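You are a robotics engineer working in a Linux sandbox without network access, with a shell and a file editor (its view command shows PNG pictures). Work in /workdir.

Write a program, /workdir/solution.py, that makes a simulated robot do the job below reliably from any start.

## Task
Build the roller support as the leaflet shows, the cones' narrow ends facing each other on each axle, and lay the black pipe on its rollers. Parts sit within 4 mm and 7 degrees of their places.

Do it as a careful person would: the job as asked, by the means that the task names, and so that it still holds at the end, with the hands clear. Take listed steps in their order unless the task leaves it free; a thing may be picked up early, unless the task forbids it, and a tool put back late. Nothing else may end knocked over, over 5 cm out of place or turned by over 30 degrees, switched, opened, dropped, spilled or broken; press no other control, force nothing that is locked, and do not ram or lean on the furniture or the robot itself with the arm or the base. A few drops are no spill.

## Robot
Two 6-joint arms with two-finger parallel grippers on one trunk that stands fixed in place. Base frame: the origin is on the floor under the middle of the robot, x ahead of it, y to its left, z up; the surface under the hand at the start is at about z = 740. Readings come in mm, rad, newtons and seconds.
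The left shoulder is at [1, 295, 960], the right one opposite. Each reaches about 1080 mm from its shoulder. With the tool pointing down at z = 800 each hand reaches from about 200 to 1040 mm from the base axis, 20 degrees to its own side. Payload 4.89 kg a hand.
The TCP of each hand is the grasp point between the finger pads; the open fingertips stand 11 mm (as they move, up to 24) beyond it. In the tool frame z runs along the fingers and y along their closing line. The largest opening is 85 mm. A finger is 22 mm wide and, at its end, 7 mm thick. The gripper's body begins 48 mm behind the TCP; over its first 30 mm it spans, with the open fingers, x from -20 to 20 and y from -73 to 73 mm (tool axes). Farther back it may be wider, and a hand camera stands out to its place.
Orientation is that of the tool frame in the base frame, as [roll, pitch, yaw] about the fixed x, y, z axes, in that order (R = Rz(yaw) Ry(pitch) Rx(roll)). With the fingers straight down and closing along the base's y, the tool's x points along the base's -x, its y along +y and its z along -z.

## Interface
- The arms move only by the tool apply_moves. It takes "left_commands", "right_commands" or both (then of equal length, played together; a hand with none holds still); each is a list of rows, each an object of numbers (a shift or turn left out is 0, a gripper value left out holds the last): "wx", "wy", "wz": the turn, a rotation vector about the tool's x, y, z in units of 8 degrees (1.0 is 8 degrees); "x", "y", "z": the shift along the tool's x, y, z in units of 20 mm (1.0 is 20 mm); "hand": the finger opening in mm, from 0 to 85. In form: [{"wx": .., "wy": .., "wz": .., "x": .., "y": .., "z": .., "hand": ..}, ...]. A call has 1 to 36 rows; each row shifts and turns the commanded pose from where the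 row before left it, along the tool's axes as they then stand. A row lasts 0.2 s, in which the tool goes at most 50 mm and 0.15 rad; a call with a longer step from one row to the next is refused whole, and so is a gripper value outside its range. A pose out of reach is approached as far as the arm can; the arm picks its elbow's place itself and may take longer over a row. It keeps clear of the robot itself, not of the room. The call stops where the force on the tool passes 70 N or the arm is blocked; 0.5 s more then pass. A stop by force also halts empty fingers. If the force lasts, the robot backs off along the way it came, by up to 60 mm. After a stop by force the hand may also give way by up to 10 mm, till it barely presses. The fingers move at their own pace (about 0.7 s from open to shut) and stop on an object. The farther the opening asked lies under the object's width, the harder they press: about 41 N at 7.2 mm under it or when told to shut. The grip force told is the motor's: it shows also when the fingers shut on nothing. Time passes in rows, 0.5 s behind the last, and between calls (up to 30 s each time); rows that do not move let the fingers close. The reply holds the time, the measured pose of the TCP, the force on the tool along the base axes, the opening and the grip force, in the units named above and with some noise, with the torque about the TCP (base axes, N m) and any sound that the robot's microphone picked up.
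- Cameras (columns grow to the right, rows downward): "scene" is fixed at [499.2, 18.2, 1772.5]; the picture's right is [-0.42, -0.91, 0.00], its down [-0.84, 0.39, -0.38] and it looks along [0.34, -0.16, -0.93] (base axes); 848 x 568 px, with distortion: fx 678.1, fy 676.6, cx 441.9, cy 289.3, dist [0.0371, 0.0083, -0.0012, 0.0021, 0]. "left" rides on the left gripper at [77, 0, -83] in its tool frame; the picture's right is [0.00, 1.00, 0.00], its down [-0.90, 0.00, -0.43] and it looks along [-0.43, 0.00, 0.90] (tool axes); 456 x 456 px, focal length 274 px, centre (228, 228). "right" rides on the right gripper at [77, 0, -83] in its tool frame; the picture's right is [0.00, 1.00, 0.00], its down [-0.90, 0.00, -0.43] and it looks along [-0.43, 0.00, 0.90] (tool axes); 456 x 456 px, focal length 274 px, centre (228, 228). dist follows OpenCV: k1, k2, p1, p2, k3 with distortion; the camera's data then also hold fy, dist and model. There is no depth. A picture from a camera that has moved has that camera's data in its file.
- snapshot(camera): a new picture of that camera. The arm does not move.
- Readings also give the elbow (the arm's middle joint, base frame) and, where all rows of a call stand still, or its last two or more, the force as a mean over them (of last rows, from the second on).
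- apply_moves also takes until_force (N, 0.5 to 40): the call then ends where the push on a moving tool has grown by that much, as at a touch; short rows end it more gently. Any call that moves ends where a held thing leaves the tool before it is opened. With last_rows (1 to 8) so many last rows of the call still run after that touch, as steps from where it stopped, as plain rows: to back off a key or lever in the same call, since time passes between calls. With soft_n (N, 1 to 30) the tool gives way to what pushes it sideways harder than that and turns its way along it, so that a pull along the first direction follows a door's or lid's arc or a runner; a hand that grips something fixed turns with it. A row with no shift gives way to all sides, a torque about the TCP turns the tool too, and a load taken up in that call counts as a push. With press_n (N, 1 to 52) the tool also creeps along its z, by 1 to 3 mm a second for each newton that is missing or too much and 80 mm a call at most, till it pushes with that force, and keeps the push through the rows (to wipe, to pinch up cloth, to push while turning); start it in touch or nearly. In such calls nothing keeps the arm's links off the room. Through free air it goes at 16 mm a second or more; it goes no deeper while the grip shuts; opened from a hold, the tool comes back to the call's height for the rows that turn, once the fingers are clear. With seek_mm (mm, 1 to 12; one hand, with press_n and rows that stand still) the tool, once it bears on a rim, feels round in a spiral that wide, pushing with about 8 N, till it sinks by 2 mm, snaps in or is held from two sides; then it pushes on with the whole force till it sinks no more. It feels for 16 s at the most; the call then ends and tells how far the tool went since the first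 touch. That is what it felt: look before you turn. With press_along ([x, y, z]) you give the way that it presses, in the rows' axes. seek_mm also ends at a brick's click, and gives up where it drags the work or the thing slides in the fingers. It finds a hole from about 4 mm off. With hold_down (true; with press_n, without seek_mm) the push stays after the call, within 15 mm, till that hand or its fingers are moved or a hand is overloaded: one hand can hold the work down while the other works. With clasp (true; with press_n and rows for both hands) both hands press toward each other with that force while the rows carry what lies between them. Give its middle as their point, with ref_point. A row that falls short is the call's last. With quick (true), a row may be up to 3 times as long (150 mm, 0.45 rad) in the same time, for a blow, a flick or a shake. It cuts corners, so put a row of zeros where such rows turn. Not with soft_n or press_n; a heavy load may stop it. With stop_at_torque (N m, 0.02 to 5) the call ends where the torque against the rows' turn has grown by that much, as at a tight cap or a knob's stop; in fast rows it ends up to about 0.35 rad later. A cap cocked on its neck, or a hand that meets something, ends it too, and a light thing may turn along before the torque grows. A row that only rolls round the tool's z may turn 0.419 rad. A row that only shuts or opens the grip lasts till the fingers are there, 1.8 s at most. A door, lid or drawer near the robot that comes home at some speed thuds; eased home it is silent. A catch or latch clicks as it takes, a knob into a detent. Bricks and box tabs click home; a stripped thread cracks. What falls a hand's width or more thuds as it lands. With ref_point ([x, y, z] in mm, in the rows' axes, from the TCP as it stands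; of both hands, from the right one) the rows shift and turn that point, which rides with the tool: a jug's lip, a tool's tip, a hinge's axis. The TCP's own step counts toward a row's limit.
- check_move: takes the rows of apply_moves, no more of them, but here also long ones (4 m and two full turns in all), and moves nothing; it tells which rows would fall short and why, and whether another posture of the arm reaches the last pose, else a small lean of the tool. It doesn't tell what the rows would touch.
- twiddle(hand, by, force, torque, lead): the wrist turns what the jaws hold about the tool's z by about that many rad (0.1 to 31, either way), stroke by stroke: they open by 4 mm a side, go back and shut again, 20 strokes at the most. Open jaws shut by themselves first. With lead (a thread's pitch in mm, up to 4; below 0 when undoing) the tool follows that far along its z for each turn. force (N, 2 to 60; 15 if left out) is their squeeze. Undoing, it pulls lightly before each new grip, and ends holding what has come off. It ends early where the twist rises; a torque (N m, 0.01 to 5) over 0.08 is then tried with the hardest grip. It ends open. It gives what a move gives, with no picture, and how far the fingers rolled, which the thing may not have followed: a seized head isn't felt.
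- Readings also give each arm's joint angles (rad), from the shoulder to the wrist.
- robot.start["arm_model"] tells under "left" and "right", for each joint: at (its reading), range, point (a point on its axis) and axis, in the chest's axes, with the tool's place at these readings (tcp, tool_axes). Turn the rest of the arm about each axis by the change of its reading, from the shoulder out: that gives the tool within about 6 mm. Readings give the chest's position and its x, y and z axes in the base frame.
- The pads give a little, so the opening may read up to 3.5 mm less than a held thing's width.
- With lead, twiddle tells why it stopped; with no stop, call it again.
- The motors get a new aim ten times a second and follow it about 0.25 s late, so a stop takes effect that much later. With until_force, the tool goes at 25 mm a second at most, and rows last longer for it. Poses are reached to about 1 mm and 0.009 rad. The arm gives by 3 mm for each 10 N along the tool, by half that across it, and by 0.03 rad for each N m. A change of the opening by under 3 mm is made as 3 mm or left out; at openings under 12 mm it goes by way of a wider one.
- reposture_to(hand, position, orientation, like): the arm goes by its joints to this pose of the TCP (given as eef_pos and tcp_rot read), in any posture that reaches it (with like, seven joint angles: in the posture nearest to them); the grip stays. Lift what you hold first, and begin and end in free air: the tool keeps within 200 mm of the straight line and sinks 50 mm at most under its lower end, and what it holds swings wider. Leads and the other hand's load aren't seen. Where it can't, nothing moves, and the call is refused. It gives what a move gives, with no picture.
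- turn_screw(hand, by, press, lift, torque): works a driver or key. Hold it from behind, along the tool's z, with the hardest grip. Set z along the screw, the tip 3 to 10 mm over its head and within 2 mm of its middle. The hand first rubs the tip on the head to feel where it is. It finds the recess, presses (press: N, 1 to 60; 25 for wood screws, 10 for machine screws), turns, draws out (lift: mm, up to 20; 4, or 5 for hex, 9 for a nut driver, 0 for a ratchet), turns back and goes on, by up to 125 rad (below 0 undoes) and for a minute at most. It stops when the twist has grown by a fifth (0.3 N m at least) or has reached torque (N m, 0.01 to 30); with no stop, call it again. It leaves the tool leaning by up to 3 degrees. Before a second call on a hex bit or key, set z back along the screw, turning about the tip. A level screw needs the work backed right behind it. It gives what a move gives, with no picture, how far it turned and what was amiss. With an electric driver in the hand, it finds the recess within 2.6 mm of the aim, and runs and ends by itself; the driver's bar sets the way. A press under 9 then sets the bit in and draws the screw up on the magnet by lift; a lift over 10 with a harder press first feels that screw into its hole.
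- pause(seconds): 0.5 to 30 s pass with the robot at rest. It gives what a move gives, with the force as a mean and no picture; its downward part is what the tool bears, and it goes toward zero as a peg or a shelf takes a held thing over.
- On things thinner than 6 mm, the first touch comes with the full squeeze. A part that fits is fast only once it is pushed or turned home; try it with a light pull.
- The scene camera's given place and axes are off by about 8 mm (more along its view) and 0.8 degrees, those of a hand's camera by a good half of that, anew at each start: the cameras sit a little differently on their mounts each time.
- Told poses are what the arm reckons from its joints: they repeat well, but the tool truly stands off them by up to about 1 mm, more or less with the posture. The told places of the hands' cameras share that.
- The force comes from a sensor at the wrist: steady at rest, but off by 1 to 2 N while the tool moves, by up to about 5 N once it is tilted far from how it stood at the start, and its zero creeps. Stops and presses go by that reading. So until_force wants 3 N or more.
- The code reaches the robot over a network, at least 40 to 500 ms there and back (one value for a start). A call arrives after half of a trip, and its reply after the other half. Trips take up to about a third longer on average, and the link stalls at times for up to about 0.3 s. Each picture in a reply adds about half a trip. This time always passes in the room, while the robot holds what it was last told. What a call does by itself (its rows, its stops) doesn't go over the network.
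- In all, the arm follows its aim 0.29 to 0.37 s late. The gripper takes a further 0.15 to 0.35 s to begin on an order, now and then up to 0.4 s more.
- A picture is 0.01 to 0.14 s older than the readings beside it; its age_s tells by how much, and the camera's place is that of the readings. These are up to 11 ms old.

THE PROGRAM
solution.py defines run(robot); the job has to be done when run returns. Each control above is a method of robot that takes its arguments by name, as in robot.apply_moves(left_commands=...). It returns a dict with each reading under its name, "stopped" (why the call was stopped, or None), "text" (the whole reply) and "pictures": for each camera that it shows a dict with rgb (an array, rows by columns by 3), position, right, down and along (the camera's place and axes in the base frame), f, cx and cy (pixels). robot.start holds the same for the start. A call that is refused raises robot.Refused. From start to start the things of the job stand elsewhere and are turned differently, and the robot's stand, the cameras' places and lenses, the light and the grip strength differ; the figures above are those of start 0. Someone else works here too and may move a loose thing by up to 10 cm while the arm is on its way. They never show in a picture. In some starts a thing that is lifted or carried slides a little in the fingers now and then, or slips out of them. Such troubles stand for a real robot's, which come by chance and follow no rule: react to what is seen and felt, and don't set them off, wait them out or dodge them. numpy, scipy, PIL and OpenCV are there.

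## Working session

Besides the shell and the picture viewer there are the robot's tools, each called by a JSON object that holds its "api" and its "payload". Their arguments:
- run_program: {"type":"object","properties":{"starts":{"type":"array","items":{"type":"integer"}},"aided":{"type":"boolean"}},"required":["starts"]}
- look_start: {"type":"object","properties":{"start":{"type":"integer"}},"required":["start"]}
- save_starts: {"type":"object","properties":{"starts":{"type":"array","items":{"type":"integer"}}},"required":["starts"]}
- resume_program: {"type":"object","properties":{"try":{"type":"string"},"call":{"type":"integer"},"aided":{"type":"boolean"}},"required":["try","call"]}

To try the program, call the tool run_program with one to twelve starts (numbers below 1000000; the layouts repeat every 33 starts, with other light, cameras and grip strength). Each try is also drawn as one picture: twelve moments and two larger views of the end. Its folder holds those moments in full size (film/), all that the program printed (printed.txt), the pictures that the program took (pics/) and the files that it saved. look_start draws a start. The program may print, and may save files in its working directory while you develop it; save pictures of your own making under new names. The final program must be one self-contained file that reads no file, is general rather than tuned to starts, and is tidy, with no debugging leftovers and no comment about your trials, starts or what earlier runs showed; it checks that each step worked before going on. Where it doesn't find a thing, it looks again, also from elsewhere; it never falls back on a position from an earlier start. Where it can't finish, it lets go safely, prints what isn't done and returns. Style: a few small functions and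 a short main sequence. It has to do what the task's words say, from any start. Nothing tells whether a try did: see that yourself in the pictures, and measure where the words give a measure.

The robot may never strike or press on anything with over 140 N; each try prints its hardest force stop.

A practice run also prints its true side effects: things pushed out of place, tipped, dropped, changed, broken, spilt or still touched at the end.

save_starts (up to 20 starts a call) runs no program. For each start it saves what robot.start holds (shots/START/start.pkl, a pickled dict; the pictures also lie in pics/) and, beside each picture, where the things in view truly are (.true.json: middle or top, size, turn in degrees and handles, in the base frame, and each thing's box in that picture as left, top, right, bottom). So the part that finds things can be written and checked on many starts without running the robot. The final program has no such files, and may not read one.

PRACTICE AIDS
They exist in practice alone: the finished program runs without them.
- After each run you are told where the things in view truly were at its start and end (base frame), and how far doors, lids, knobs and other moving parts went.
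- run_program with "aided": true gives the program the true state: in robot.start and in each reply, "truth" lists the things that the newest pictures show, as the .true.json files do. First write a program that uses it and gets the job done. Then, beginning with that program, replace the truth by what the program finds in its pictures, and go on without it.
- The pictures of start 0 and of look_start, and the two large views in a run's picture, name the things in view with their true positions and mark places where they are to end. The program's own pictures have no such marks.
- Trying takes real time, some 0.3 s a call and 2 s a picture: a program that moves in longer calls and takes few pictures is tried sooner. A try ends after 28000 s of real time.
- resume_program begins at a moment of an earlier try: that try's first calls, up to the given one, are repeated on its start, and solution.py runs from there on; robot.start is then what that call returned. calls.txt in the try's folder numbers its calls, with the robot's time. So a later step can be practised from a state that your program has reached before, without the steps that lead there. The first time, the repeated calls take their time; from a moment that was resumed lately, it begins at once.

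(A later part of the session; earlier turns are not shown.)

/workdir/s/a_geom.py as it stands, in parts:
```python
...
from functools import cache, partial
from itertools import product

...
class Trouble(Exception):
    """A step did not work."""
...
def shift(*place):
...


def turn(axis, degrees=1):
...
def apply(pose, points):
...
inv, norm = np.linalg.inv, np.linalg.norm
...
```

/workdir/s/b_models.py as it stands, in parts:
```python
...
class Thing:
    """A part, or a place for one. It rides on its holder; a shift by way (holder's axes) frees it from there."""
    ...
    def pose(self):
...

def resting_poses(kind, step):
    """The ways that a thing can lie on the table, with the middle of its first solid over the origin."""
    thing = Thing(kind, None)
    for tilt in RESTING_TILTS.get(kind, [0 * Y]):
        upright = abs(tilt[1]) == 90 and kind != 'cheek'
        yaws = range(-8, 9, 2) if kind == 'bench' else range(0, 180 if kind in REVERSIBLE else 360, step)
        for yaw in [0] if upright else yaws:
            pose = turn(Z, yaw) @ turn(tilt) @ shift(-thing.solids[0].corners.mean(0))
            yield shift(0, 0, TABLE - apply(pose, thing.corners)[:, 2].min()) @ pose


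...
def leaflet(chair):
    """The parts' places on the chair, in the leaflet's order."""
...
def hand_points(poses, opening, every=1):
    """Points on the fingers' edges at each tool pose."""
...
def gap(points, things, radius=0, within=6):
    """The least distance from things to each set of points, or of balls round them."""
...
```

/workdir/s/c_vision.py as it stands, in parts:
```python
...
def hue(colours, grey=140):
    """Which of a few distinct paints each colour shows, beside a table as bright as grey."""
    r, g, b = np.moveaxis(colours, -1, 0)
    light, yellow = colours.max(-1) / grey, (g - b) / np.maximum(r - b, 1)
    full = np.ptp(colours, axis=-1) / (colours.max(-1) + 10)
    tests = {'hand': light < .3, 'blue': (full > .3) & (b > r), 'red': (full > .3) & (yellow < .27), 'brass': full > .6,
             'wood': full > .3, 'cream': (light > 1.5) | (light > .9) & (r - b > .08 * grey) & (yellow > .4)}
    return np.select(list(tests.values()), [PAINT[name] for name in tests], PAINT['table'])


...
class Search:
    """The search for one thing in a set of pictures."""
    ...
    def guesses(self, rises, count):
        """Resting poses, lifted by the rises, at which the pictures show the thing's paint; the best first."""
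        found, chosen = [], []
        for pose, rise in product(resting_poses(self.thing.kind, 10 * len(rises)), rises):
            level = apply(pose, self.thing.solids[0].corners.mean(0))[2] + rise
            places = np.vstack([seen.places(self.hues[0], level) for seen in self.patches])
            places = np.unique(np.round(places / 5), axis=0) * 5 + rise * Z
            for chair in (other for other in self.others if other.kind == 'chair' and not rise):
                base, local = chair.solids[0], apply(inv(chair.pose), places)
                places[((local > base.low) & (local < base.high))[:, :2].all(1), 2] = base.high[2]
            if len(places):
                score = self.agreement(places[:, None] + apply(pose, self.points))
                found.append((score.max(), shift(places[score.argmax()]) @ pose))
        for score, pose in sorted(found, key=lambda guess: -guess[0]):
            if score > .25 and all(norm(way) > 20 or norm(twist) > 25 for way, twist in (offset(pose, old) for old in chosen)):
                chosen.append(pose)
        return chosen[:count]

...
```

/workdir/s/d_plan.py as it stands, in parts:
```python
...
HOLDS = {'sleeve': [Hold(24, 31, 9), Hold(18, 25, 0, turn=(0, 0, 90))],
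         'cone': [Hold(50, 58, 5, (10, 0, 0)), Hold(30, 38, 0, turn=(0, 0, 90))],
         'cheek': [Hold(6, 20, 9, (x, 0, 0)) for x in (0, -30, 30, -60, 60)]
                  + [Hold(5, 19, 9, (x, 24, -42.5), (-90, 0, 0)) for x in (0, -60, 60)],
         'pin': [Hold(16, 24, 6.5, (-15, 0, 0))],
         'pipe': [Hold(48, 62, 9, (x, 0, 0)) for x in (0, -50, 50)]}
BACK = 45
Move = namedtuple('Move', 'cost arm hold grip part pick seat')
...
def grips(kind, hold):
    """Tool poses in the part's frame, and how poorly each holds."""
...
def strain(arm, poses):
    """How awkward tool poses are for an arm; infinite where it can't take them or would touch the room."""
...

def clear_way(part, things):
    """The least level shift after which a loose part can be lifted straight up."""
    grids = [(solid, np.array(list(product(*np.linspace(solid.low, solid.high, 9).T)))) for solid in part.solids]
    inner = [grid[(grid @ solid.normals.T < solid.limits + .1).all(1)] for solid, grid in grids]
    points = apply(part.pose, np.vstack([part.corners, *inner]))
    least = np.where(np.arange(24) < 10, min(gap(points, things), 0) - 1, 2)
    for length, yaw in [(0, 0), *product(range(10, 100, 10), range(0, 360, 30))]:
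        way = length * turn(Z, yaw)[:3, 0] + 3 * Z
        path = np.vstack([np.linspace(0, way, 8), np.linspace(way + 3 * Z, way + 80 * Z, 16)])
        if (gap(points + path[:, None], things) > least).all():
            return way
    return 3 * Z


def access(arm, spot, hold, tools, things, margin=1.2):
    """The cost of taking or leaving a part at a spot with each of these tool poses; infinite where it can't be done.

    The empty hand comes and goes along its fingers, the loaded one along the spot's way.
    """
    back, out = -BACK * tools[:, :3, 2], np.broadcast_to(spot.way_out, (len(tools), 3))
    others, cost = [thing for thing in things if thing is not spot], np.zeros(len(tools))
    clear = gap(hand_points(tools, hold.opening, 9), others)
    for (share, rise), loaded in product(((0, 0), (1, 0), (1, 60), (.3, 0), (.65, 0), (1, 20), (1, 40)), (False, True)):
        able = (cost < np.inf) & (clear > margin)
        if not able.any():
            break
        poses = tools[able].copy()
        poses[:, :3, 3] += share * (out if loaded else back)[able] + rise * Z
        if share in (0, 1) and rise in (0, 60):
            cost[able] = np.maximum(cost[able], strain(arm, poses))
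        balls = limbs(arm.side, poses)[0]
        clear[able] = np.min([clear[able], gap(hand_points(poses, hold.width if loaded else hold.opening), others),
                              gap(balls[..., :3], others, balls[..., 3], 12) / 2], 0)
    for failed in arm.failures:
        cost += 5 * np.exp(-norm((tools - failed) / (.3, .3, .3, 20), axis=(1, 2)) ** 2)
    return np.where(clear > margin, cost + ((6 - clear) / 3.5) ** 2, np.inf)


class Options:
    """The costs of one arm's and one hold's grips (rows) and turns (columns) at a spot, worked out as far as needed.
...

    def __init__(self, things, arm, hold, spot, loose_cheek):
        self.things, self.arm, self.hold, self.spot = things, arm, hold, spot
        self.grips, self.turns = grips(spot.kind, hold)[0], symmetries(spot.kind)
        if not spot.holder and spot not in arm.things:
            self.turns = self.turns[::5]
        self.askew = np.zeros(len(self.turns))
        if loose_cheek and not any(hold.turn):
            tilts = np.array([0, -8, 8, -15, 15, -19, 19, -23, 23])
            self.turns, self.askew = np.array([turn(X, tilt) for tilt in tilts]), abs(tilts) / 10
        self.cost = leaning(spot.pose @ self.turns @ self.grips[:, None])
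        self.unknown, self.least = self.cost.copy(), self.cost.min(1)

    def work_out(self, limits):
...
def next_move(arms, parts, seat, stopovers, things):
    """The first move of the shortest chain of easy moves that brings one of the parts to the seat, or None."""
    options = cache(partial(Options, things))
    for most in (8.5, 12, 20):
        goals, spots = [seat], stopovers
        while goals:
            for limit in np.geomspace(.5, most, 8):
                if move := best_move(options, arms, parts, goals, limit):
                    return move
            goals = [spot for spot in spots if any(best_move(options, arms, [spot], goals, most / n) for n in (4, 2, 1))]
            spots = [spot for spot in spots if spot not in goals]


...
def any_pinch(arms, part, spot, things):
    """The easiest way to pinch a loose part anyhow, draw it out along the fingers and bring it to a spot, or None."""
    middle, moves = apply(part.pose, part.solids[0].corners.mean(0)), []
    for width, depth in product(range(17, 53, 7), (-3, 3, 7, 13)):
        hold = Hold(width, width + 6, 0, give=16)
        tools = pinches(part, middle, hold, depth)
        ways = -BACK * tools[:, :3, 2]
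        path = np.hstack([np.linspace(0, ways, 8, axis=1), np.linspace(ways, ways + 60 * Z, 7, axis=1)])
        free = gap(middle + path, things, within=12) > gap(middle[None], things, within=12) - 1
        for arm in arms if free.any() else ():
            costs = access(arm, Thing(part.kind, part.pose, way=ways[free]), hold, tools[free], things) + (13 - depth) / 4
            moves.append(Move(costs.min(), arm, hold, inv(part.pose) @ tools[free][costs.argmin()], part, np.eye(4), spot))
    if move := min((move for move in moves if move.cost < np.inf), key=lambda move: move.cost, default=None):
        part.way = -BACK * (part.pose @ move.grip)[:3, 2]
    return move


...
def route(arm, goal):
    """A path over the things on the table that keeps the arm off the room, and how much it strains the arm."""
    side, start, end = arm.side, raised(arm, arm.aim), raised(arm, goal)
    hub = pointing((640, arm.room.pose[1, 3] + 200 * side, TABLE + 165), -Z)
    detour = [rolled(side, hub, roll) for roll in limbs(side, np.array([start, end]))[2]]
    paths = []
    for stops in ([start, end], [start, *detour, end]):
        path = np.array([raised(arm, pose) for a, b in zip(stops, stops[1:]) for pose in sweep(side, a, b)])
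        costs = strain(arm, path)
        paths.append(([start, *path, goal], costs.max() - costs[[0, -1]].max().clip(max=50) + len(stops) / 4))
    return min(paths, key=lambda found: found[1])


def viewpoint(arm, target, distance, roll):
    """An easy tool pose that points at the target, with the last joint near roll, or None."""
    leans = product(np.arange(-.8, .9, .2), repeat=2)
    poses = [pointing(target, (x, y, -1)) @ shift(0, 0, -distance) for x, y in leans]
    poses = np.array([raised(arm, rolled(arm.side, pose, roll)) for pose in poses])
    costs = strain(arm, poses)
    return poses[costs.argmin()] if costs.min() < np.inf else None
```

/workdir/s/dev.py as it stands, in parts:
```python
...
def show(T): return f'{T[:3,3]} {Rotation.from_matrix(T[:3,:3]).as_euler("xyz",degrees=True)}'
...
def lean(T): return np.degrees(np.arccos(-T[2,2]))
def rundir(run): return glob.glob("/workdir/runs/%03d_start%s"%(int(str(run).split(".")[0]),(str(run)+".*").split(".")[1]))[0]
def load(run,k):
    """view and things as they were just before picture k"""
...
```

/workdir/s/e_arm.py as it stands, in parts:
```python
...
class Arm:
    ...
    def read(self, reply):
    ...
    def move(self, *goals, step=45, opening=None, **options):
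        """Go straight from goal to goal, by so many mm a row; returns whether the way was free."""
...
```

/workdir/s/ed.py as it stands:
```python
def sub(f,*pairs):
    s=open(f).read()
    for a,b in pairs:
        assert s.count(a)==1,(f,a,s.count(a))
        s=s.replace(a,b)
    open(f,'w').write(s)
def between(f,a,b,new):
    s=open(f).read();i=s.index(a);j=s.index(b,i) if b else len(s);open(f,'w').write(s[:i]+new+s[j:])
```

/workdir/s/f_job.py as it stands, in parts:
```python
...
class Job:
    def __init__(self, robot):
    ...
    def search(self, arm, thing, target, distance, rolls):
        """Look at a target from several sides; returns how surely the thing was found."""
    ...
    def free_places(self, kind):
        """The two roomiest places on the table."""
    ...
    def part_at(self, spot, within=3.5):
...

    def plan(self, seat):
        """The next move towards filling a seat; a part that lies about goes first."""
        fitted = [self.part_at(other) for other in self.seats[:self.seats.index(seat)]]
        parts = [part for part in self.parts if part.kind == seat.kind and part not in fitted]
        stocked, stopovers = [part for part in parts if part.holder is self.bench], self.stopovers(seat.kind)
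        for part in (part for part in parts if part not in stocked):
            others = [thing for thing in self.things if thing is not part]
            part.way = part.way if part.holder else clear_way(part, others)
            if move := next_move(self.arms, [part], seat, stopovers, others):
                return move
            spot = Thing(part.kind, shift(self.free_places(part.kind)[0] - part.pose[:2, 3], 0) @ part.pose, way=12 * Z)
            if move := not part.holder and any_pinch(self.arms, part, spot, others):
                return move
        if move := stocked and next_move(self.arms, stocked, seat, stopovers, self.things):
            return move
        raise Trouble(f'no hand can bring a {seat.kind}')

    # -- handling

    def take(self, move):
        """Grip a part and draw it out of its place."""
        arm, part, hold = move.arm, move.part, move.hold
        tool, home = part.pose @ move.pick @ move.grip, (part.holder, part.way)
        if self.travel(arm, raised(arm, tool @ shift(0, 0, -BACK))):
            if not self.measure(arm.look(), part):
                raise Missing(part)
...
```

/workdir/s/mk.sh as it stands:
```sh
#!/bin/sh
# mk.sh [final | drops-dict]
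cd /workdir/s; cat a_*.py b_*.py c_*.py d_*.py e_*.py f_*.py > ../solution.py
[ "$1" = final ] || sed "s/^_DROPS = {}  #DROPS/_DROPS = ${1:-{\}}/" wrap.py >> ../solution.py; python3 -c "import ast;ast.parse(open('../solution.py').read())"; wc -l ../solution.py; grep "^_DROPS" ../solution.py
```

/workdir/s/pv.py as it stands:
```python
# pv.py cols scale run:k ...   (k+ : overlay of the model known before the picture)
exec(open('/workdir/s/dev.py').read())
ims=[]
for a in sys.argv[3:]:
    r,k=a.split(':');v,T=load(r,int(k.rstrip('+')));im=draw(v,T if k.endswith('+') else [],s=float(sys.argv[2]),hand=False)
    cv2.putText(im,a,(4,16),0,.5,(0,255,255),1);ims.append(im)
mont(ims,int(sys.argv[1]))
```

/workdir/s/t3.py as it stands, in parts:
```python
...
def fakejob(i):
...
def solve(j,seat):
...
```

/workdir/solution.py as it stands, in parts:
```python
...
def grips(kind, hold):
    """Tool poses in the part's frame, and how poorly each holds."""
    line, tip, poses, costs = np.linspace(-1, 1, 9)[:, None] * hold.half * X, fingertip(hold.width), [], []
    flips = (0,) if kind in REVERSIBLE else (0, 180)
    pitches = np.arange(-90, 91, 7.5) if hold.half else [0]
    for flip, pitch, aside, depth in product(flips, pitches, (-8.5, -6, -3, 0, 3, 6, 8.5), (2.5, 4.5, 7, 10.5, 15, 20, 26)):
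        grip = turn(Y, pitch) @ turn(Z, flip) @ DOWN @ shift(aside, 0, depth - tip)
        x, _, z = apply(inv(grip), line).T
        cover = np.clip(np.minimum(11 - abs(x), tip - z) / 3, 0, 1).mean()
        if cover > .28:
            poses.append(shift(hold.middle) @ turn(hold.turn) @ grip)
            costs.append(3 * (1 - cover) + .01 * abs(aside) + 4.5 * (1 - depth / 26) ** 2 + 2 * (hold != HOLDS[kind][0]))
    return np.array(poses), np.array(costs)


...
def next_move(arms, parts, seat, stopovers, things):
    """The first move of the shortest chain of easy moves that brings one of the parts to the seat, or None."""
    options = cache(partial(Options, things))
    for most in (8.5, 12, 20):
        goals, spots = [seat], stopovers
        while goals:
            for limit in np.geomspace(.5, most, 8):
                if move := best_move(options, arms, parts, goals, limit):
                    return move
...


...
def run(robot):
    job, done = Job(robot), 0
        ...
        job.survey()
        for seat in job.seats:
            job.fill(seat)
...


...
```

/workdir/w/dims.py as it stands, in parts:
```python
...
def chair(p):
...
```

```bash
cd /workdir/runs; awk '$1>380' 030_start8/log.txt | grep -v "search.*chair" | cut -c1-210 | grep -v "search" ; awk '$1>380' 030_start8/log.txt | grep  "search.*cone" | cut -c1-150; awk '$1>136 && $1<262' 030_start9/log.txt | cut -c1-200; grep -h "DROP sleeve\|left the tool" -A1 030_start1[0-3]/log.txt | grep -v "^--" | grep -v TROUBLE | cut -c1-150
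```

```text
 381.0 c128   see p38 cone 0.71[0.6 0 0.1 0 0 0.1] 0.86[-0.2 -0.4 2.0 -1.8 -0.9 0.2] -> err[-0.6 -0.5 2.7] tilt90/89 
 381.0 c128 PLAN cone right cost 1.5 hold 0 from [881.5 55.5 794.4] to [827.5 -242.3 795.0] held [6.7 0 -1.2] axis [-1.0 0 0.3] 0.3s
 385.3 c130   see p39 cone 0.86[-0.4 0.2 0.1 0 0 0] 0.88[-1.2 0.1 1.4 0.1 -1.5 -0.5] -> err[0 0.9 0.5] tilt90/90 
 406.6 c135 DROP cone at [798.4 -142.7 871.2]
 408.3 c136  TROUBLE in put Missing the cone is not where it was
 605.1 c197   STOP left row 3 (left hand): the force on the tool passed its limit a [648.3, 284.3, 922.6] F [1.6, -4.3, 0.3] w 85.2
 605.1 c197  TROUBLE travel False
 612.2 c198  TROUBLE travel False
 619.5 c199   STOP left row 33 (left hand): the force on the tool passed its limit  [648.6, 281.6, 921.7] F [2.4, -5.8, -0.3] w 85.2
 619.5 c199  TROUBLE travel False
 664.9 c215  TROUBLE in find_again Trouble the cone is lost
 457.9 c152   search p46 cone 0.36 [613.0 137.7 795.1 7.8 -25.8 -1.9] None err[-268.0 2.7 1.1] tilt90/64 2.1s
 476.6 c158   search p49 cone 0.05 [609.9 137.3 795.1 8.4 -25.7 0.5] None err[-271.1 2.3 1.1] tilt90/64 2.9s
 491.5 c162   search p51 cone 0.12 [599.3 135.1 759.5 44.9 -0.3 173.6] None err[-281.7 0.1 -34.5] tilt90/61 2.3s
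 507.4 c167   search p53 cone 0.10 [876.1 55.4 795.1 0 -0.6 -0.2] bench err[-4.9 -79.6 1.1] tilt90/89 1.6s
 522.7 c172   search p55 cone 0.19 [694.2 -159.9 761.7 -15.2 -108.6 35.2] None err[-89.8 -11.9 -32.3] tilt90/37 1.9s
 538.5 c177   search p57 cone 0.08 [884.0 55.5 794.5 0.1 0.1 -0.9] bench err[3.0 -79.5 0.5] tilt90/90 0.6s
 553.8 c182   search p59 cone 0.16 [868.9 -434.3 794.4 0 -1.6 -0.3] bench err[18.9 -211.3 0.4] tilt90/88 0.7s
 565.3 c186   search p61 cone 0.13 [589.1 169.5 759.5 2.5 -28.9 9.6] None err[-291.9 34.5 -34.5] tilt90/61 2.2s
 578.4 c190   search p63 cone 0.25 [599.4 135.0 759.5 45.0 -0.1 174.0] None err[-281.6 0 -34.5] tilt90/61 2.1s
 593.8 c195   search p65 cone 0.29 [674.4 320.1 807.7 19.7 -2.1 116.3] None err[-206.6 185.1 13.7] tilt90/75 1.3s
 634.1 c205   search p67 cone 0.24 [698.3 -163.9 769.5 30.7 -17.1 118.7] None err[-85.7 -15.9 -24.5] tilt90/61 1.7s
 649.6 c210   search p69 cone 0.10 [884.1 55.8 794.3 0.1 -0.6 -0.8] bench err[3.1 -79.2 0.3] tilt90/89 0.6s
 664.9 c215   search p71 cone 0.11 [868.8 -514.3 794.4 0 -1.9 0.1] bench err[18.8 -291.3 0.4] tilt90/88 0.8s
 137.7 c45   see p15 sleeve 0.66[0.4 0.1 0 0 0 -0.1] 0.69[1.1 0.4 -1.1 0.3 0.6 -0.6] -> err[0.2 1.2 0.5] tilt90/90 
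 137.7 c45 PLAN sleeve right cost 4.0 hold 0 from [937.0 44.3 794.4] to [874.2 -207.1 795.0] held [-8.5 0 3.7] axis [-1.0 0 0.1] 1.9s
 143.5 c47   see p16 sleeve 0.52[0.2 0 0 0 0 0] 0.65[0.3 0.4 -0.1 -0.7 -2.4 3.0] -> err[-0.7 1.6 0.3] tilt90/88 
 164.1 c52 DROP sleeve at [821.8 -91.8 866.4]
 165.8 c53   SOUND ['heard: thud']
 165.8 c53  TROUBLE in put Missing the sleeve is not where it was
 180.8 c59   search p18 chair 0.90 [832.8 -236.2 740.0 0 0 -65.1] None err[-0.2 0.8 0.5] tilt0/0 1.7s
 198.6 c65   search p21 chair 0.85 [832.7 -235.9 740.0 0 0 -65.1] None err[-0.3 1.2 0.5] tilt0/0 3.0s
 213.3 c69   search p23 sleeve 0.61 [841.7 -125.2 759.0 0 90.0 0] None err[0.7 1.8 0] tilt0/180 1.2s
 230.8 c75   search p26 sleeve 0.56 [841.1 -126.3 759.0 -0.1 90.0 0.1] None err[0.1 0.7 0] tilt0/180 2.3s
 230.8 c75 PLAN sleeve right cost 6.8 hold 0 from [938.0 -525.9 794.4] to [874.3 -206.7 795.0] held [-8.5 0 21.2] axis [-0.9 0 0.4] 6.1s
 244.3 c77   see p27 sleeve 0.70[0 0 0 0 0 0] 0.72[0.6 -0.2 -0.5 -1.0 0.9 -0.6] -> err[-0.1 1.3 0.4] tilt90/90 
 256.2 c81   STOP right row 14 (right hand): the held thing left the tool; the comm [897.5, -520.9, 847.3] F [0.1, -1.0, 0.2] w 0.0
 256.2 c81  TROUBLE in take Missing the sleeve is not where it was
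 259.8 c83   SOUND ['heard: thud, thud']
 664.4 c229 DROP sleeve at [803.2 -53.3 860.8]
 159.3 c54   STOP right row 9 (right hand): the held thing left the tool; the comma [838.3, -33.5, 872.1] F [-0.2, 0.5, 0.5] w 0.0
 159.3 c54   SOUND ['heard: thud']
 244.0 c83   STOP right row 14 (right hand): the held thing left the tool; the comm [827.7, -85.2, 874.3] F [-0.2, 1.1, 0.5] w 0.0
 244.0 c83   SOUND ['heard: thud']
 680.3 c241   STOP right row 16 (right hand): the held thing left the tool; the comm [745.0, -117.3, 917.0] F [0.8, 0.1, 0.6] w 10.8
1020.5 c352 DROP sleeve at [756.8 -198.2 867.1]
 751.5 c267 DROP sleeve at [862.3 -477.4 873.2]
 753.0 c268   SOUND ['heard: thud']
```

```bash
cd /workdir/s; python3 pv.py 4 .85 30.8:45+ 30.8:46+ 30.8:50+ 30.8:51+ 30.11:34+ 30.11:35+ 30.11:42+ 30.11:43+
```

```text
(no output)
```

View /workdir/w/m0.png

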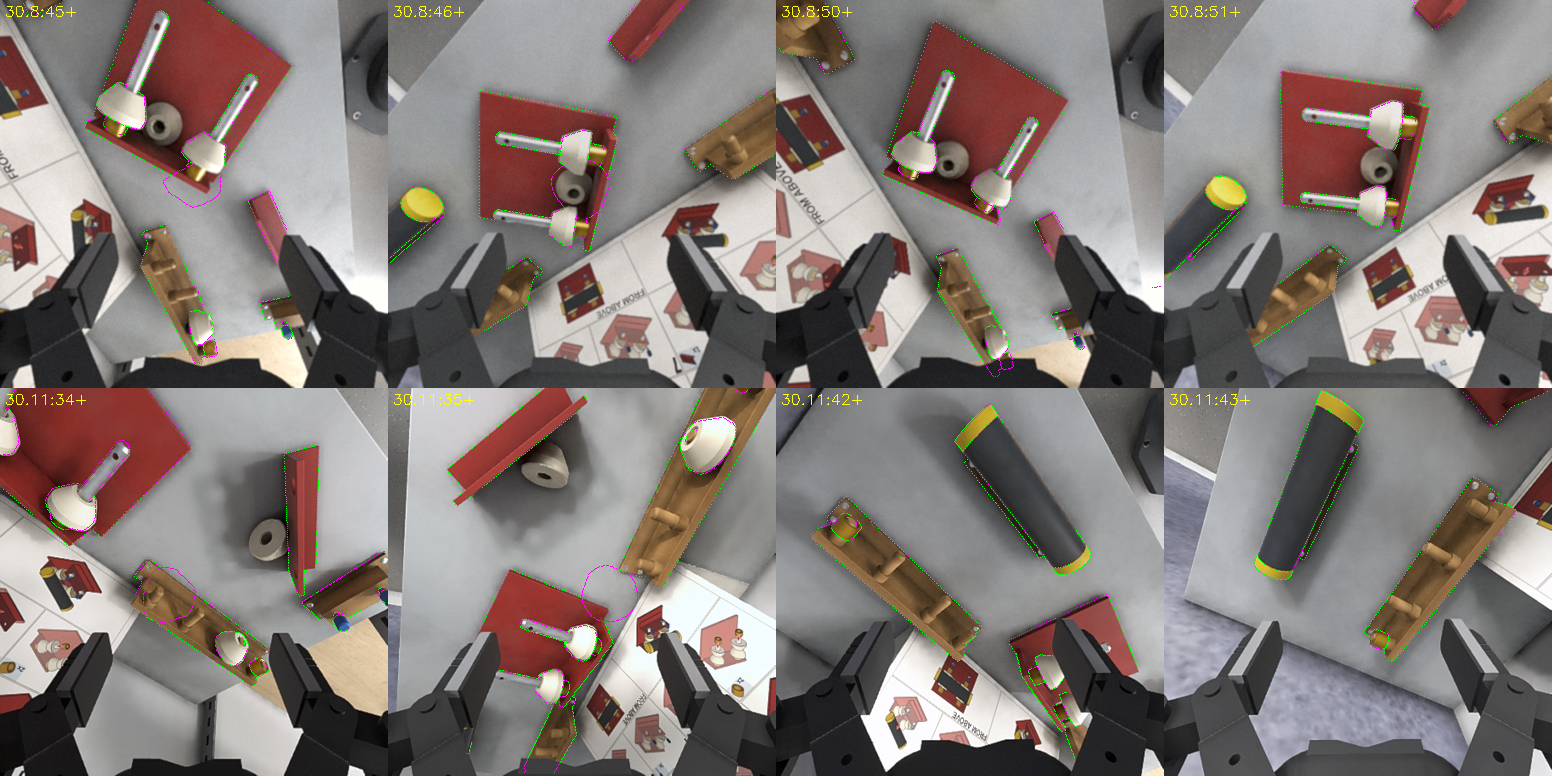

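```bash
cd /workdir/s; cat > t22.py <<'E'
exec(open('/workdir/s/dev.py').read())
for run,k,pts in (('30.8',45,[(163,112),(170,135),(150,125),(200,90),(330,150)]),('30.8',46,[(182,178),(190,198),(250,150)]),('30.11',34,[(258,145),(275,160),(262,168),(240,110),(200,150),(250,190)]),('30.11',35,[(150,88),(172,75),(190,100),(150,130),(230,130)])):
    v,T=load(run,k);c=cv2.blur(v.rgb,(3,3));print(run,k,[c[int(y/.85),int(x/.85)].round().astype(int).tolist() for x,y in pts])
for k in (63,64,65):
    v,T=load('30.8',k);print(k,v.arm.name,show(v.arm.pose),v.arm.pose[:3,2],v.d['left_elbow'])
print(T[0].pose[:3,3])
E
python3 t22.py; sed -n '193,200p' ../runs/030_start8/calls.txt; ls ../runs/030_start8/film; python3 pv.py 3 .85 30.8:63+ 30.8:64+ 30.8:65+
```

```text
30.8 45 [[130, 119, 107], [102, 91, 80], [126, 118, 103], [137, 56, 53], [189, 193, 196]]
30.8 46 [[106, 95, 85], [94, 88, 77], [149, 148, 148]]
30.11 34 [[111, 102, 91], [117, 109, 97], [118, 109, 96], [91, 89, 89], [163, 164, 165], [152, 152, 152]]
30.11 35 [[90, 83, 72], [177, 168, 149], [117, 116, 115], [104, 102, 101], [185, 186, 186]]
63 right [ 796.4 -189.4  970.7] [-179.97    0.11  137.51] [ 0. -0. -1.] [-90.1, 389.1, 1357.1]
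64 left [751.3  46.  960.7] [ 177.9    15.58 -142.78] [ 0.19  0.19 -0.96] [314.2, 304.2, 1281.0]
65 left [751.8  46.5 961. ] [165.81  -6.99 108.8 ] [ 0.19  0.19 -0.96] [314.2, 304.2, 1281.0]
[ 896.45 -189.31  740.  ]
193 588.8 s snapshot
194 593.8 s apply_moves
195 594.1 s snapshot
196 603.9 s apply_moves
197 605.1 s apply_moves
198 612.2 s apply_moves
199 619.5 s apply_moves
200 623.5 s apply_moves
00_0s.png
01_34s.png
02_60s.png
03_98s.png
04_129s.png
05_167s.png
06_220s.png
07_282s.png
08_357s.png
09_477s.png
10_594s.png
11_671s.png
```

View /workdir/w/m0.png

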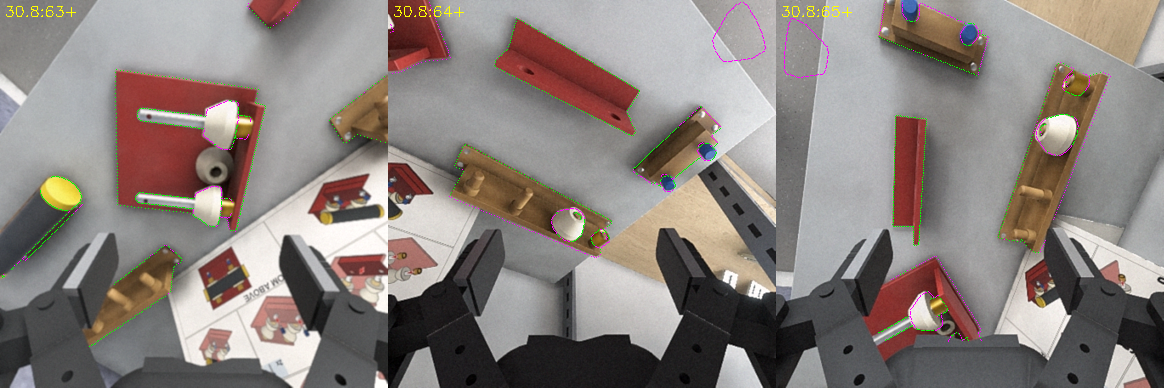

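```bash
cd /workdir/s; python3 - <<'E'
exec(open('ed.py').read())
sub('c_vision.py',("(light > 1.5) | (light > .9) & (r - b > .08 * grey) & (yellow > .4)","(light > 1.5) | (r - b > .07 * r + 3) & (yellow > .35)"),
("""            for chair in (other for other in self.others if other.kind == 'chair' and not rise):
                base, local = chair.solids[0], apply(inv(chair.pose), places)
                places[((local > base.low) & (local < base.high))[:, :2].all(1), 2] = base.high[2]
""","""            for other in self.others:
                if other.kind == 'room':
                    places = places[over(other, places)]
                elif other.kind == 'chair' and not rise:
                    places[over(other, places), 2] = other.solids[0].high[2]
"""))
sub('b_models.py',("def resting_poses(",'''def over(thing, points):
    """Which points lie over the first solid of a thing that stands level."""
    local, base = apply(inv(thing.pose), points), thing.solids[0]
    return ((local > base.low) & (local < base.high))[..., :2].all(-1)


def resting_poses('''))
sub('d_plan.py',("def clear_way(",'''def cruising(arm, poses):
    """The strain of poses above the work, where the hand has to clear the room too."""
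    return np.where(gap(hand_points(poses, arm.opening, 3), [arm.room]) > 5, strain(arm, poses), np.inf)


def clear_way('''),("        costs = strain(arm, path)\n","        costs = cruising(arm, path)\n"),("    costs = strain(arm, poses)\n","    costs = cruising(arm, poses)\n"))
E
cat > t23.py <<'E'
# t23.py run.start k0,k1 kind : repeat a search
exec(open('/workdir/s/dev.py').read())
def research(run,ks,kind):
    V=[load(run,k) for k in ks];T=V[0][1];views=[v for v,_ in V]
    t=[t for t in T if t.kind==kind and not t.holder];t=t[0] if t else None
    t0=time.time();s=Search(views,t,T).run();c=apply(t.pose,(t.corners.min(0)+t.corners.max(0))/2)
    print(run,ks,f'{s:.2f}',c.round(1),t.pose[:3,0].round(2),f'{time.time()-t0:.0f}s');return views,T,t
if __name__=='__main__':
    for a in sys.argv[1:]:
        run,ks,kind=a.split(':');research(run,list(map(int,ks.split(','))),kind)
E
python3 t23.py 30.8:45,46:cone 30.8:50,51:cone 30.8:64,65:cone 30.11:34,35:cone 30.11:36,37:cone 30.11:42,43:cone 30.10:45,46:cone 30.10:26,27:cone 30.12:74,75:cone
cat > t24.py <<'E'
# t24.py run.start : the job at the end of a run
exec(open('/workdir/s/t3.py').read().split("\nif __name__")[0])
def endjob(run,k=None):
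    d=pickle.load(open(rundir(run)+('/end.pkl' if k is None else f'/v_{k:03d}.pkl'),'rb'));j=fakejob(0);S=d['state']['things']
    T=[Thing(k_,l,None,w) for k_,l,_,w in S]
    for t,(_,_,hd,_) in zip(T,S): t.holder=None if hd is None or isinstance(hd,str) else T[hd]
    g=lambda k:[t for t in T if t.kind==k][0]
    j.things[:]=T;j.bench,j.room,j.chair,j.cheek=map(g,('bench','room','chair','cheek'));j.parts=[t for t in T if t.kind not in('bench','room','chair')]
    for a in j.arms: a.room=j.room
    j.seats=leaflet(j.chair);return j
def pick(j,p,things):
    best=(np.inf,)
    for arm in j.arms:
      for hi,h in enumerate(HOLDS[p.kind]):
        o=Options(things,arm,h,p,False);o.work_out(np.full(len(o.grips),99.));c=o.least+grips(p.kind,h)[1]
        if c.min()<best[0]: r=c.argmin();best=(float(round(c.min(),1)),arm.name,hi,round(lean(p.pose@o.turns[o.cost[r].argmin()]@o.grips[r])))
    return best
if __name__=='__main__':
  for run in sys.argv[1:]:
    j=endjob(run.split(':')[0],int(run.split(':')[1]) if ':' in run else None)
    for p in j.parts:
        if not p.holder and p.kind!='cheek':
            T=[t for t in j.things if t is not p];p.way=clear_way(p,T);w=p.way
            o=f'{run} {p.kind} b{apply(inv(j.bench.pose),p.pose[:3,3])} c{apply(inv(j.chair.pose),p.pose[:3,3])} ax{p.pose[:3,0]} way {w} pick {pick(j,p,T)}'
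            p.way=0*Z;o+=f' noway {pick(j,p,T)}';m=any_pinch(j.arms,p,None,T);print(o,'any',m and m.cost)
E
python3 t24.py 30.9:27 30.10 30.13
```

```text
30.8 [45, 46] 0.51 [ 829.3 -187.5  765. ] [ 0.  0. -1.] 3s
30.8 [50, 51] 0.49 [ 829.3 -187.7  765. ] [ 0.  0. -1.] 4s
30.8 [64, 65] 0.23 [ 820.5 -167.4  783.1] [ 0.04  0.11 -0.99] 2s
30.11 [34, 35] 0.78 [742.1 111.7 759.5] [ 0.07 -0.87  0.48] 1s
30.11 [36, 37] 0.77 [742.3 112.  759.5] [ 0.02 -0.87  0.48] 1s
30.9:27 sleeve b[-105.15   12.74   19.  ] c[-95.9   53.67  19.  ] ax[ 0.  0. -1.] way [20.  0.  3.] pick (inf,) noway (4.6, 'R', 0, 0) any None
30.10 sleeve b[  1.91 245.44  18.63] c[  62.62 -227.21   18.63] ax[ 1.   -0.05  0.05] way [-15.    25.98   3.  ] pick (inf,) noway (5.6, 'L', 0, 18) any None
30.13 sleeve b[ -16.51 -497.22   12.  ] c[-626.52   59.21   12.  ] ax[1.  0.1 0. ] way [8.66 5.   3.  ] pick (inf,) noway (inf,) any NoneTraceback (most recent call last):
  File "/workdir/s/t23.py", line 10, in <module>
    run,ks,kind=a.split(':');research(run,list(map(int,ks.split(','))),kind)
                             ~~~~~~~~^^^^^^^^^^^^^^^^^^^^^^^^^^^^^^^^^^^^^^^
  File "/workdir/s/t23.py", line 6, in research
    t0=time.time();s=Search(views,t,T).run();c=apply(t.pose,(t.corners.min(0)+t.corners.max(0))/2)
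                     ~~~~~~^^^^^^^^^^^
  File "/workdir/s/c_vision.py", line 237, in __init__
    self.finds, self.dice = [self.Find(0, thing.pose, thing.holder, thing.way)], np.random.default_rng(0)
                                          ^^^^^^^^^^
AttributeError: 'NoneType' object has no attribute 'pose'
```

```bash
cd /workdir/s; python3 - <<'E'
exec(open('ed.py').read())
between('d_plan.py','def clear_way(','def access(','''def clear_ways(part, things, frames):
    """The shortest level shifts, along and across the frames' axes, after which a loose part can be lifted straight up."""
    grids = [(solid, np.array(list(product(*np.linspace(solid.low, solid.high, 9).T)))) for solid in part.solids]
    inner = [grid[(grid @ solid.normals.T < solid.limits + .1).all(1)] for solid, grid in grids]
    points = apply(part.pose, np.vstack([part.corners, *inner]))
    least = np.where(np.arange(24) < 10, min(gap(points, things), 0) - 1, 2)

    def clear(way):
        path = np.vstack([np.linspace(0, way, 8), np.linspace(way + 3 * Z, way + 80 * Z, 16)])
        return (gap(points + path[:, None], things) > least).all()

    if clear(3 * Z):
        return [3 * Z]
    lines = [np.outer(range(10, 100, 10), (frame @ turn(Z, yaw))[:3, 0]) + 3 * Z for frame in frames for yaw in range(0, 360, 45)]
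    return [way for line in lines for way in islice(filter(clear, line), 1)] or [3 * Z]


''')
sub('a_geom.py',("import product","import islice, product"))
sub('d_plan.py',("def __init__(self, things, arm, hold, spot, loose_cheek):","def __init__(self, things, stopovers, arm, hold, spot, loose_cheek):"),
("if not spot.holder and spot not in arm.things:","if spot in stopovers and not spot.holder:"),("partial(Options, things)","partial(Options, things, stopovers)"))
between('f_job.py','    def plan(self, seat):','    # -- handling','''    def rescue(self, part, seat, stopovers):
        """The next move that brings a stray part towards a seat, or None."""
        others = [thing for thing in self.things if thing is not part]
        if part.holder:
            return next_move(self.arms, [part], seat, stopovers, others)
        ways = clear_ways(part, others, (self.bench.pose, self.chair.pose))
        spot = Thing(part.kind, shift(self.free_places(part.kind)[0] - part.pose[:2, 3], 0) @ part.pose, way=12 * Z)
        if move := (next_move(self.arms, [Thing(part.kind, part.pose, way=way) for way in ways], seat, stopovers, others)
                    or any_pinch(self.arms, part, spot, others)):
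            part.way = move.part.way
            return move._replace(part=part)

    def plan(self, seat):
        """The next move towards filling a seat; a part that lies about goes first."""
        fitted = [self.part_at(other) for other in self.seats[:self.seats.index(seat)]]
        parts = [part for part in self.parts if part.kind == seat.kind and part not in fitted]
        stocked, stopovers = [part for part in parts if part.holder is self.bench], self.stopovers(seat.kind)
        for part in parts:
            if move := part not in stocked and self.rescue(part, seat, stopovers):
                return move
        if move := stocked and next_move(self.arms, stocked, seat, stopovers, self.things):
            return move
        raise Trouble(f'no hand can bring a {seat.kind}')

''')
sub('d_plan.py',("""            costs = access(arm, Thing(part.kind, part.pose, way=ways[free]), hold, tools[free], things) + (13 - depth) / 4
            moves.append(Move(costs.min(), arm, hold, inv(part.pose) @ tools[free][costs.argmin()], part, np.eye(4), spot))
    if move := min((move for move in moves if move.cost < np.inf), key=lambda move: move.cost, default=None):
        part.way = -BACK * (part.pose @ move.grip)[:3, 2]
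    return move
""","""            costs = access(arm, Thing(part.kind, part.pose, way=ways[free]), hold, tools[free], things) + (13 - depth) / 4
            tool, source = tools[free][costs.argmin()], Thing(part.kind, part.pose, way=ways[free][costs.argmin()])
            moves.append(Move(costs.min(), arm, hold, inv(part.pose) @ tool, source, np.eye(4), spot))
    return min((move for move in moves if move.cost < np.inf), key=lambda move: move.cost, default=None)
"""))
between('t24.py',"def pick(",None,'''if __name__=='__main__':
  for run in sys.argv[1:]:
    j=endjob(run.split(':')[0],int(run.split(':')[1]) if ':' in run else None);seat=[s for s in j.seats if not j.part_at(s)][0];t0=time.time()
    print(run,[(p.kind,apply(inv(j.bench.pose),p.pose[:3,3]).round(),apply(inv(j.chair.pose),p.pose[:3,3]).round()) for p in j.parts if not p.holder and p.kind==seat.kind],solve(j,seat),f'{time.time()-t0:.0f}s')
''')
E
python3 t24.py 30.9:27 30.10 30.13
python3 - <<'E'
import glob,re
for f in sorted(glob.glob('/workdir/runs/0[23][0-9]*/log.txt')):
    L=open(f).read().split('\n');kind=None
    for i,l in enumerate(L):
        if 'PLAN' in l: kind=l.split()[3];plan=l
        if kind=='sleeve' and ('DROP' in l or 'left the tool' in l):
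            s=[x for x in L[i:i+12] if re.search('search p\d+ sleeve',x)][:2]
            print(f.split('/')[3],'DROP' if 'DROP' in l else 'SLIP',re.search(r'\[.*?\]',l)[0],'->',s and re.search(r'sleeve (\S+ \[\S+ \S+ \S+)',s[-1])[1],plan[plan.index('held'):-5])
E
```

```text
30.9:27 [('sleeve', array([-105.,   13.,   19.]), array([-96.,  54.,  19.]))] R:10.2d4 16s
30.10 [('sleeve', array([  2., 245.,  19.]), array([  63., -227.,   19.]))] R:6.8d4 3s
30.13 [('sleeve', array([ -17., -497.,   12.]), array([-627.,   59.,   12.]))] NONE 13s
025_start10 DROP [799.2 -139.6 869.4] -> 0.59 [798.1 -105.8 759.0 held [-8.5 0 3.7] axis [-1.0 0 0.1]
025_start8 DROP [786.2 -302.8 865.8] -> 0.69 [786.5 -301.4 762.0 held [-8.5 0 3.7] axis [-1.0 0 0]
025_start8 SLIP [779.7, -305.4, 821.2] -> 0.74 [872.8 -460.4 752.0 held [-8.5 0 16.7] axis [-1.0 0 0]
025_start9 DROP [884.8 -292.9 869.0] -> 0.73 [939.1 -338.6 753.7 held [-8.5 0 3.7] axis [-1.0 0 0.1]
030_start10 DROP [803.2 -53.3 860.8] -> 0.79 [898.1 105.5 758.6 held [-8.5 0 16.7] axis [-0.9 0 0.5]
030_start12 SLIP [838.3, -33.5, 872.1] -> 0.91 [852.1 -12.2 752.0 held [-8.5 0 3.7] axis [-1.0 0 0.1]
030_start12 SLIP [827.7, -85.2, 874.3] -> 0.66 [836.8 -86.8 762.0 held [-8.5 0 16.7] axis [-1.0 0 0]
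030_start12 DROP [756.8 -198.2 867.1] -> 0.04 [831.2 -140.0 795.1 held [-8.5 0 3.7] axis [-1.0 0 0.1]
030_start13 DROP [862.3 -477.4 873.2] -> 0.85 [879.9 -587.6 752.0 held [-8.5 0 3.7] axis [-1.0 0 0.1]
030_start9 DROP [821.8 -91.8 866.4] -> 0.56 [841.1 -126.3 759.0 held [-8.5 0 3.7] axis [-1.0 0 0.1]
030_start9 SLIP [897.5, -520.9, 847.3] -> 0.19 [926.7 -321.1 794.5 held [-8.5 0 21.2] axis [-0.9 0 0.4]<stdin>:7: SyntaxWarning: invalid escape sequence '\d'
```

```bash
cd /workdir/s; ./mk.sh; sed -i 's/(2.5, 4.5, 7, 10.5, 15, 20, 26)/(2.5,)/; s/for seat in job.seats:/for seat in job.seats[:4]:/; s/for most in (8.5, 12, 20)/for most in (20,)/' ../solution.py; grep -c "(2.5,)" ../solution.py
```

```text
1308 ../solution.py
_DROPS = {}
1
```

{"api": "run_program", "payload": {"starts": [5,14,3], "aided": true}}

```text
start 5: the program ran to its end; ended at 265 s after 102 calls; force stops 0; side effects: none; picture: runs/031_start5/film.png
truly, at the start (base frame, mm): roller chair middle [817.0, -172.0, 774.0], turned -97.0 degrees; spacer sleeve middle [888.0, 247.0, 794.0], turned -90.0 degrees; cone roller middle [881.0, 185.0, 794.0], turned -90.0 degrees; cone roller middle [881.0, 105.0, 794.0], turned -90.0 degrees; spacer sleeve middle [888.0, 43.0, 794.0], turned -90.0 degrees; linch pin middle [690.0, 250.0, 774.0], turned -90.0 degrees; spacer sleeve middle [888.0, -323.0, 794.0], turned -90.0 degrees; cone roller middle [881.0, -385.0, 794.0], turned -90.0 degrees; cone roller middle [881.0, -465.0, 794.0], turned -90.0 degrees; spacer sleeve middle [888.0, -527.0, 794.0], turned -90.0 degrees; linch pin middle [750.0, 250.0, 774.0], turned -90.0 degrees; front cheek middle [647.0, -41.0, 769.0], turned -96.0 degrees; heating pipe middle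 [716.0, -410.0, 770.0], turned -180.0 degrees
truly, at the end (base frame, mm): roller chair middle [817.0, -172.0, 774.0], turned -97.0 degrees; spacer sleeve middle [888.0, 247.0, 794.0], turned -90.0 degrees; cone roller middle [881.0, 185.0, 794.0], turned -90.0 degrees; cone roller middle [881.0, 105.0, 794.0], turned -90.0 degrees; spacer sleeve middle [888.0, -131.0, 794.0], turned -97.0 degrees; linch pin middle [690.0, 250.0, 774.0], turned -90.0 degrees; spacer sleeve middle [875.0, -230.0, 794.0], turned -97.0 degrees; cone roller middle [852.0, -227.0, 794.0], turned -97.0 degrees; cone roller middle [864.0, -128.0, 794.0], turned -97.0 degrees; spacer sleeve middle [888.0, -527.0, 794.0], turned -90.0 degrees; linch pin middle [750.0, 250.0, 774.0], turned -90.0 degrees; front cheek middle [647.0, -41.0, 769.0], turned -96.0 degrees; heating pipe middle [716.0, -410.0, 770.0], turned -180.0 degrees

start 14: the program ran to its end; ended at 322 s after 105 calls; force stops 0; side effects: none; picture: runs/031_start14/film.png
truly, at the start (base frame, mm): roller chair middle [792.0, -137.0, 774.0], turned 167.0 degrees; spacer sleeve middle [888.0, 247.0, 794.0], turned -90.0 degrees; cone roller middle [882.0, 185.0, 794.0], turned -90.0 degrees; cone roller middle [882.0, 105.0, 794.0], turned -90.0 degrees; spacer sleeve middle [888.0, 43.0, 794.0], turned -90.0 degrees; linch pin middle [690.0, 250.0, 774.0], turned -90.0 degrees; spacer sleeve middle [887.0, -323.0, 794.0], turned -90.0 degrees; cone roller middle [881.0, -385.0, 794.0], turned -90.0 degrees; cone roller middle [881.0, -465.0, 794.0], turned -90.0 degrees; spacer sleeve middle [887.0, -527.0, 794.0], turned -90.0 degrees; linch pin middle [750.0, 250.0, 774.0], turned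 -90.0 degrees; front cheek middle [751.0, 71.0, 769.0], turned -7.0 degrees; heating pipe middle [715.0, -410.0, 770.0], turned -180.0 degrees
truly, at the end (base frame, mm): roller chair middle [792.0, -137.0, 774.0], turned 167.0 degrees; spacer sleeve middle [888.0, 247.0, 794.0], turned -90.0 degrees; cone roller middle [882.0, 185.0, 794.0], turned -90.0 degrees; cone roller middle [882.0, 105.0, 794.0], turned -90.0 degrees; spacer sleeve middle [827.0, -211.0, 794.0], turned 167.0 degrees; linch pin middle [690.0, 250.0, 774.0], turned -90.0 degrees; spacer sleeve middle [729.0, -190.0, 794.0], turned 167.0 degrees; cone roller middle [734.0, -166.0, 794.0], turned 167.0 degrees; cone roller middle [832.0, -188.0, 794.0], turned 167.0 degrees; spacer sleeve middle [887.0, -527.0, 794.0], turned -90.0 degrees; linch pin middle [750.0, 250.0, 774.0], turned -90.0 degrees; front cheek middle [751.0, 71.0, 769.0], turned -7.0 degrees; heating pipe middle [715.0, -410.0, 770.0], turned -180.0 degrees

start 3: the program ran to its end; ended at 276 s after 103 calls; force stops 0; side effects: none; picture: runs/031_start3/film.png
truly, at the start (base frame, mm): roller chair middle [790.0, -149.0, 774.0], turned -102.0 degrees; spacer sleeve middle [888.0, 197.0, 794.0], turned -90.0 degrees; cone roller middle [882.0, 135.0, 794.0], turned -90.0 degrees; cone roller middle [882.0, 55.0, 794.0], turned -90.0 degrees; spacer sleeve middle [887.0, -7.0, 794.0], turned -90.0 degrees; linch pin middle [690.0, 200.0, 774.0], turned -90.0 degrees; spacer sleeve middle [887.0, -373.0, 794.0], turned -90.0 degrees; cone roller middle [881.0, -435.0, 794.0], turned -90.0 degrees; cone roller middle [881.0, -515.0, 794.0], turned -90.0 degrees; spacer sleeve middle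 [887.0, -577.0, 794.0], turned -90.0 degrees; linch pin middle [750.0, 200.0, 774.0], turned -90.0 degrees; front cheek middle [711.0, 51.0, 769.0], turned 148.0 degrees; heating pipe middle [715.0, -460.0, 770.0], turned -180.0 degrees
truly, at the end (base frame, mm): roller chair middle [790.0, -149.0, 774.0], turned -102.0 degrees; spacer sleeve middle [888.0, 197.0, 794.0], turned -90.0 degrees; cone roller middle [882.0, 135.0, 794.0], turned -90.0 degrees; cone roller middle [882.0, 55.0, 794.0], turned -90.0 degrees; spacer sleeve middle [864.0, -114.0, 794.0], turned -102.0 degrees; linch pin middle [690.0, 200.0, 774.0], turned -90.0 degrees; spacer sleeve middle [843.0, -212.0, 794.0], turned -102.0 degrees; cone roller middle [820.0, -207.0, 794.0], turned -102.0 degrees; cone roller middle [841.0, -109.0, 794.0], turned -102.0 degrees; spacer sleeve middle [887.0, -577.0, 794.0], turned -90.0 degrees; linch pin middle [750.0, 200.0, 774.0], turned -90.0 degrees; front cheek middle [711.0, 51.0, 769.0], turned 148.0 degrees; heating pipe middle [715.0, -460.0, 770.0], turned -180.0 degrees
```

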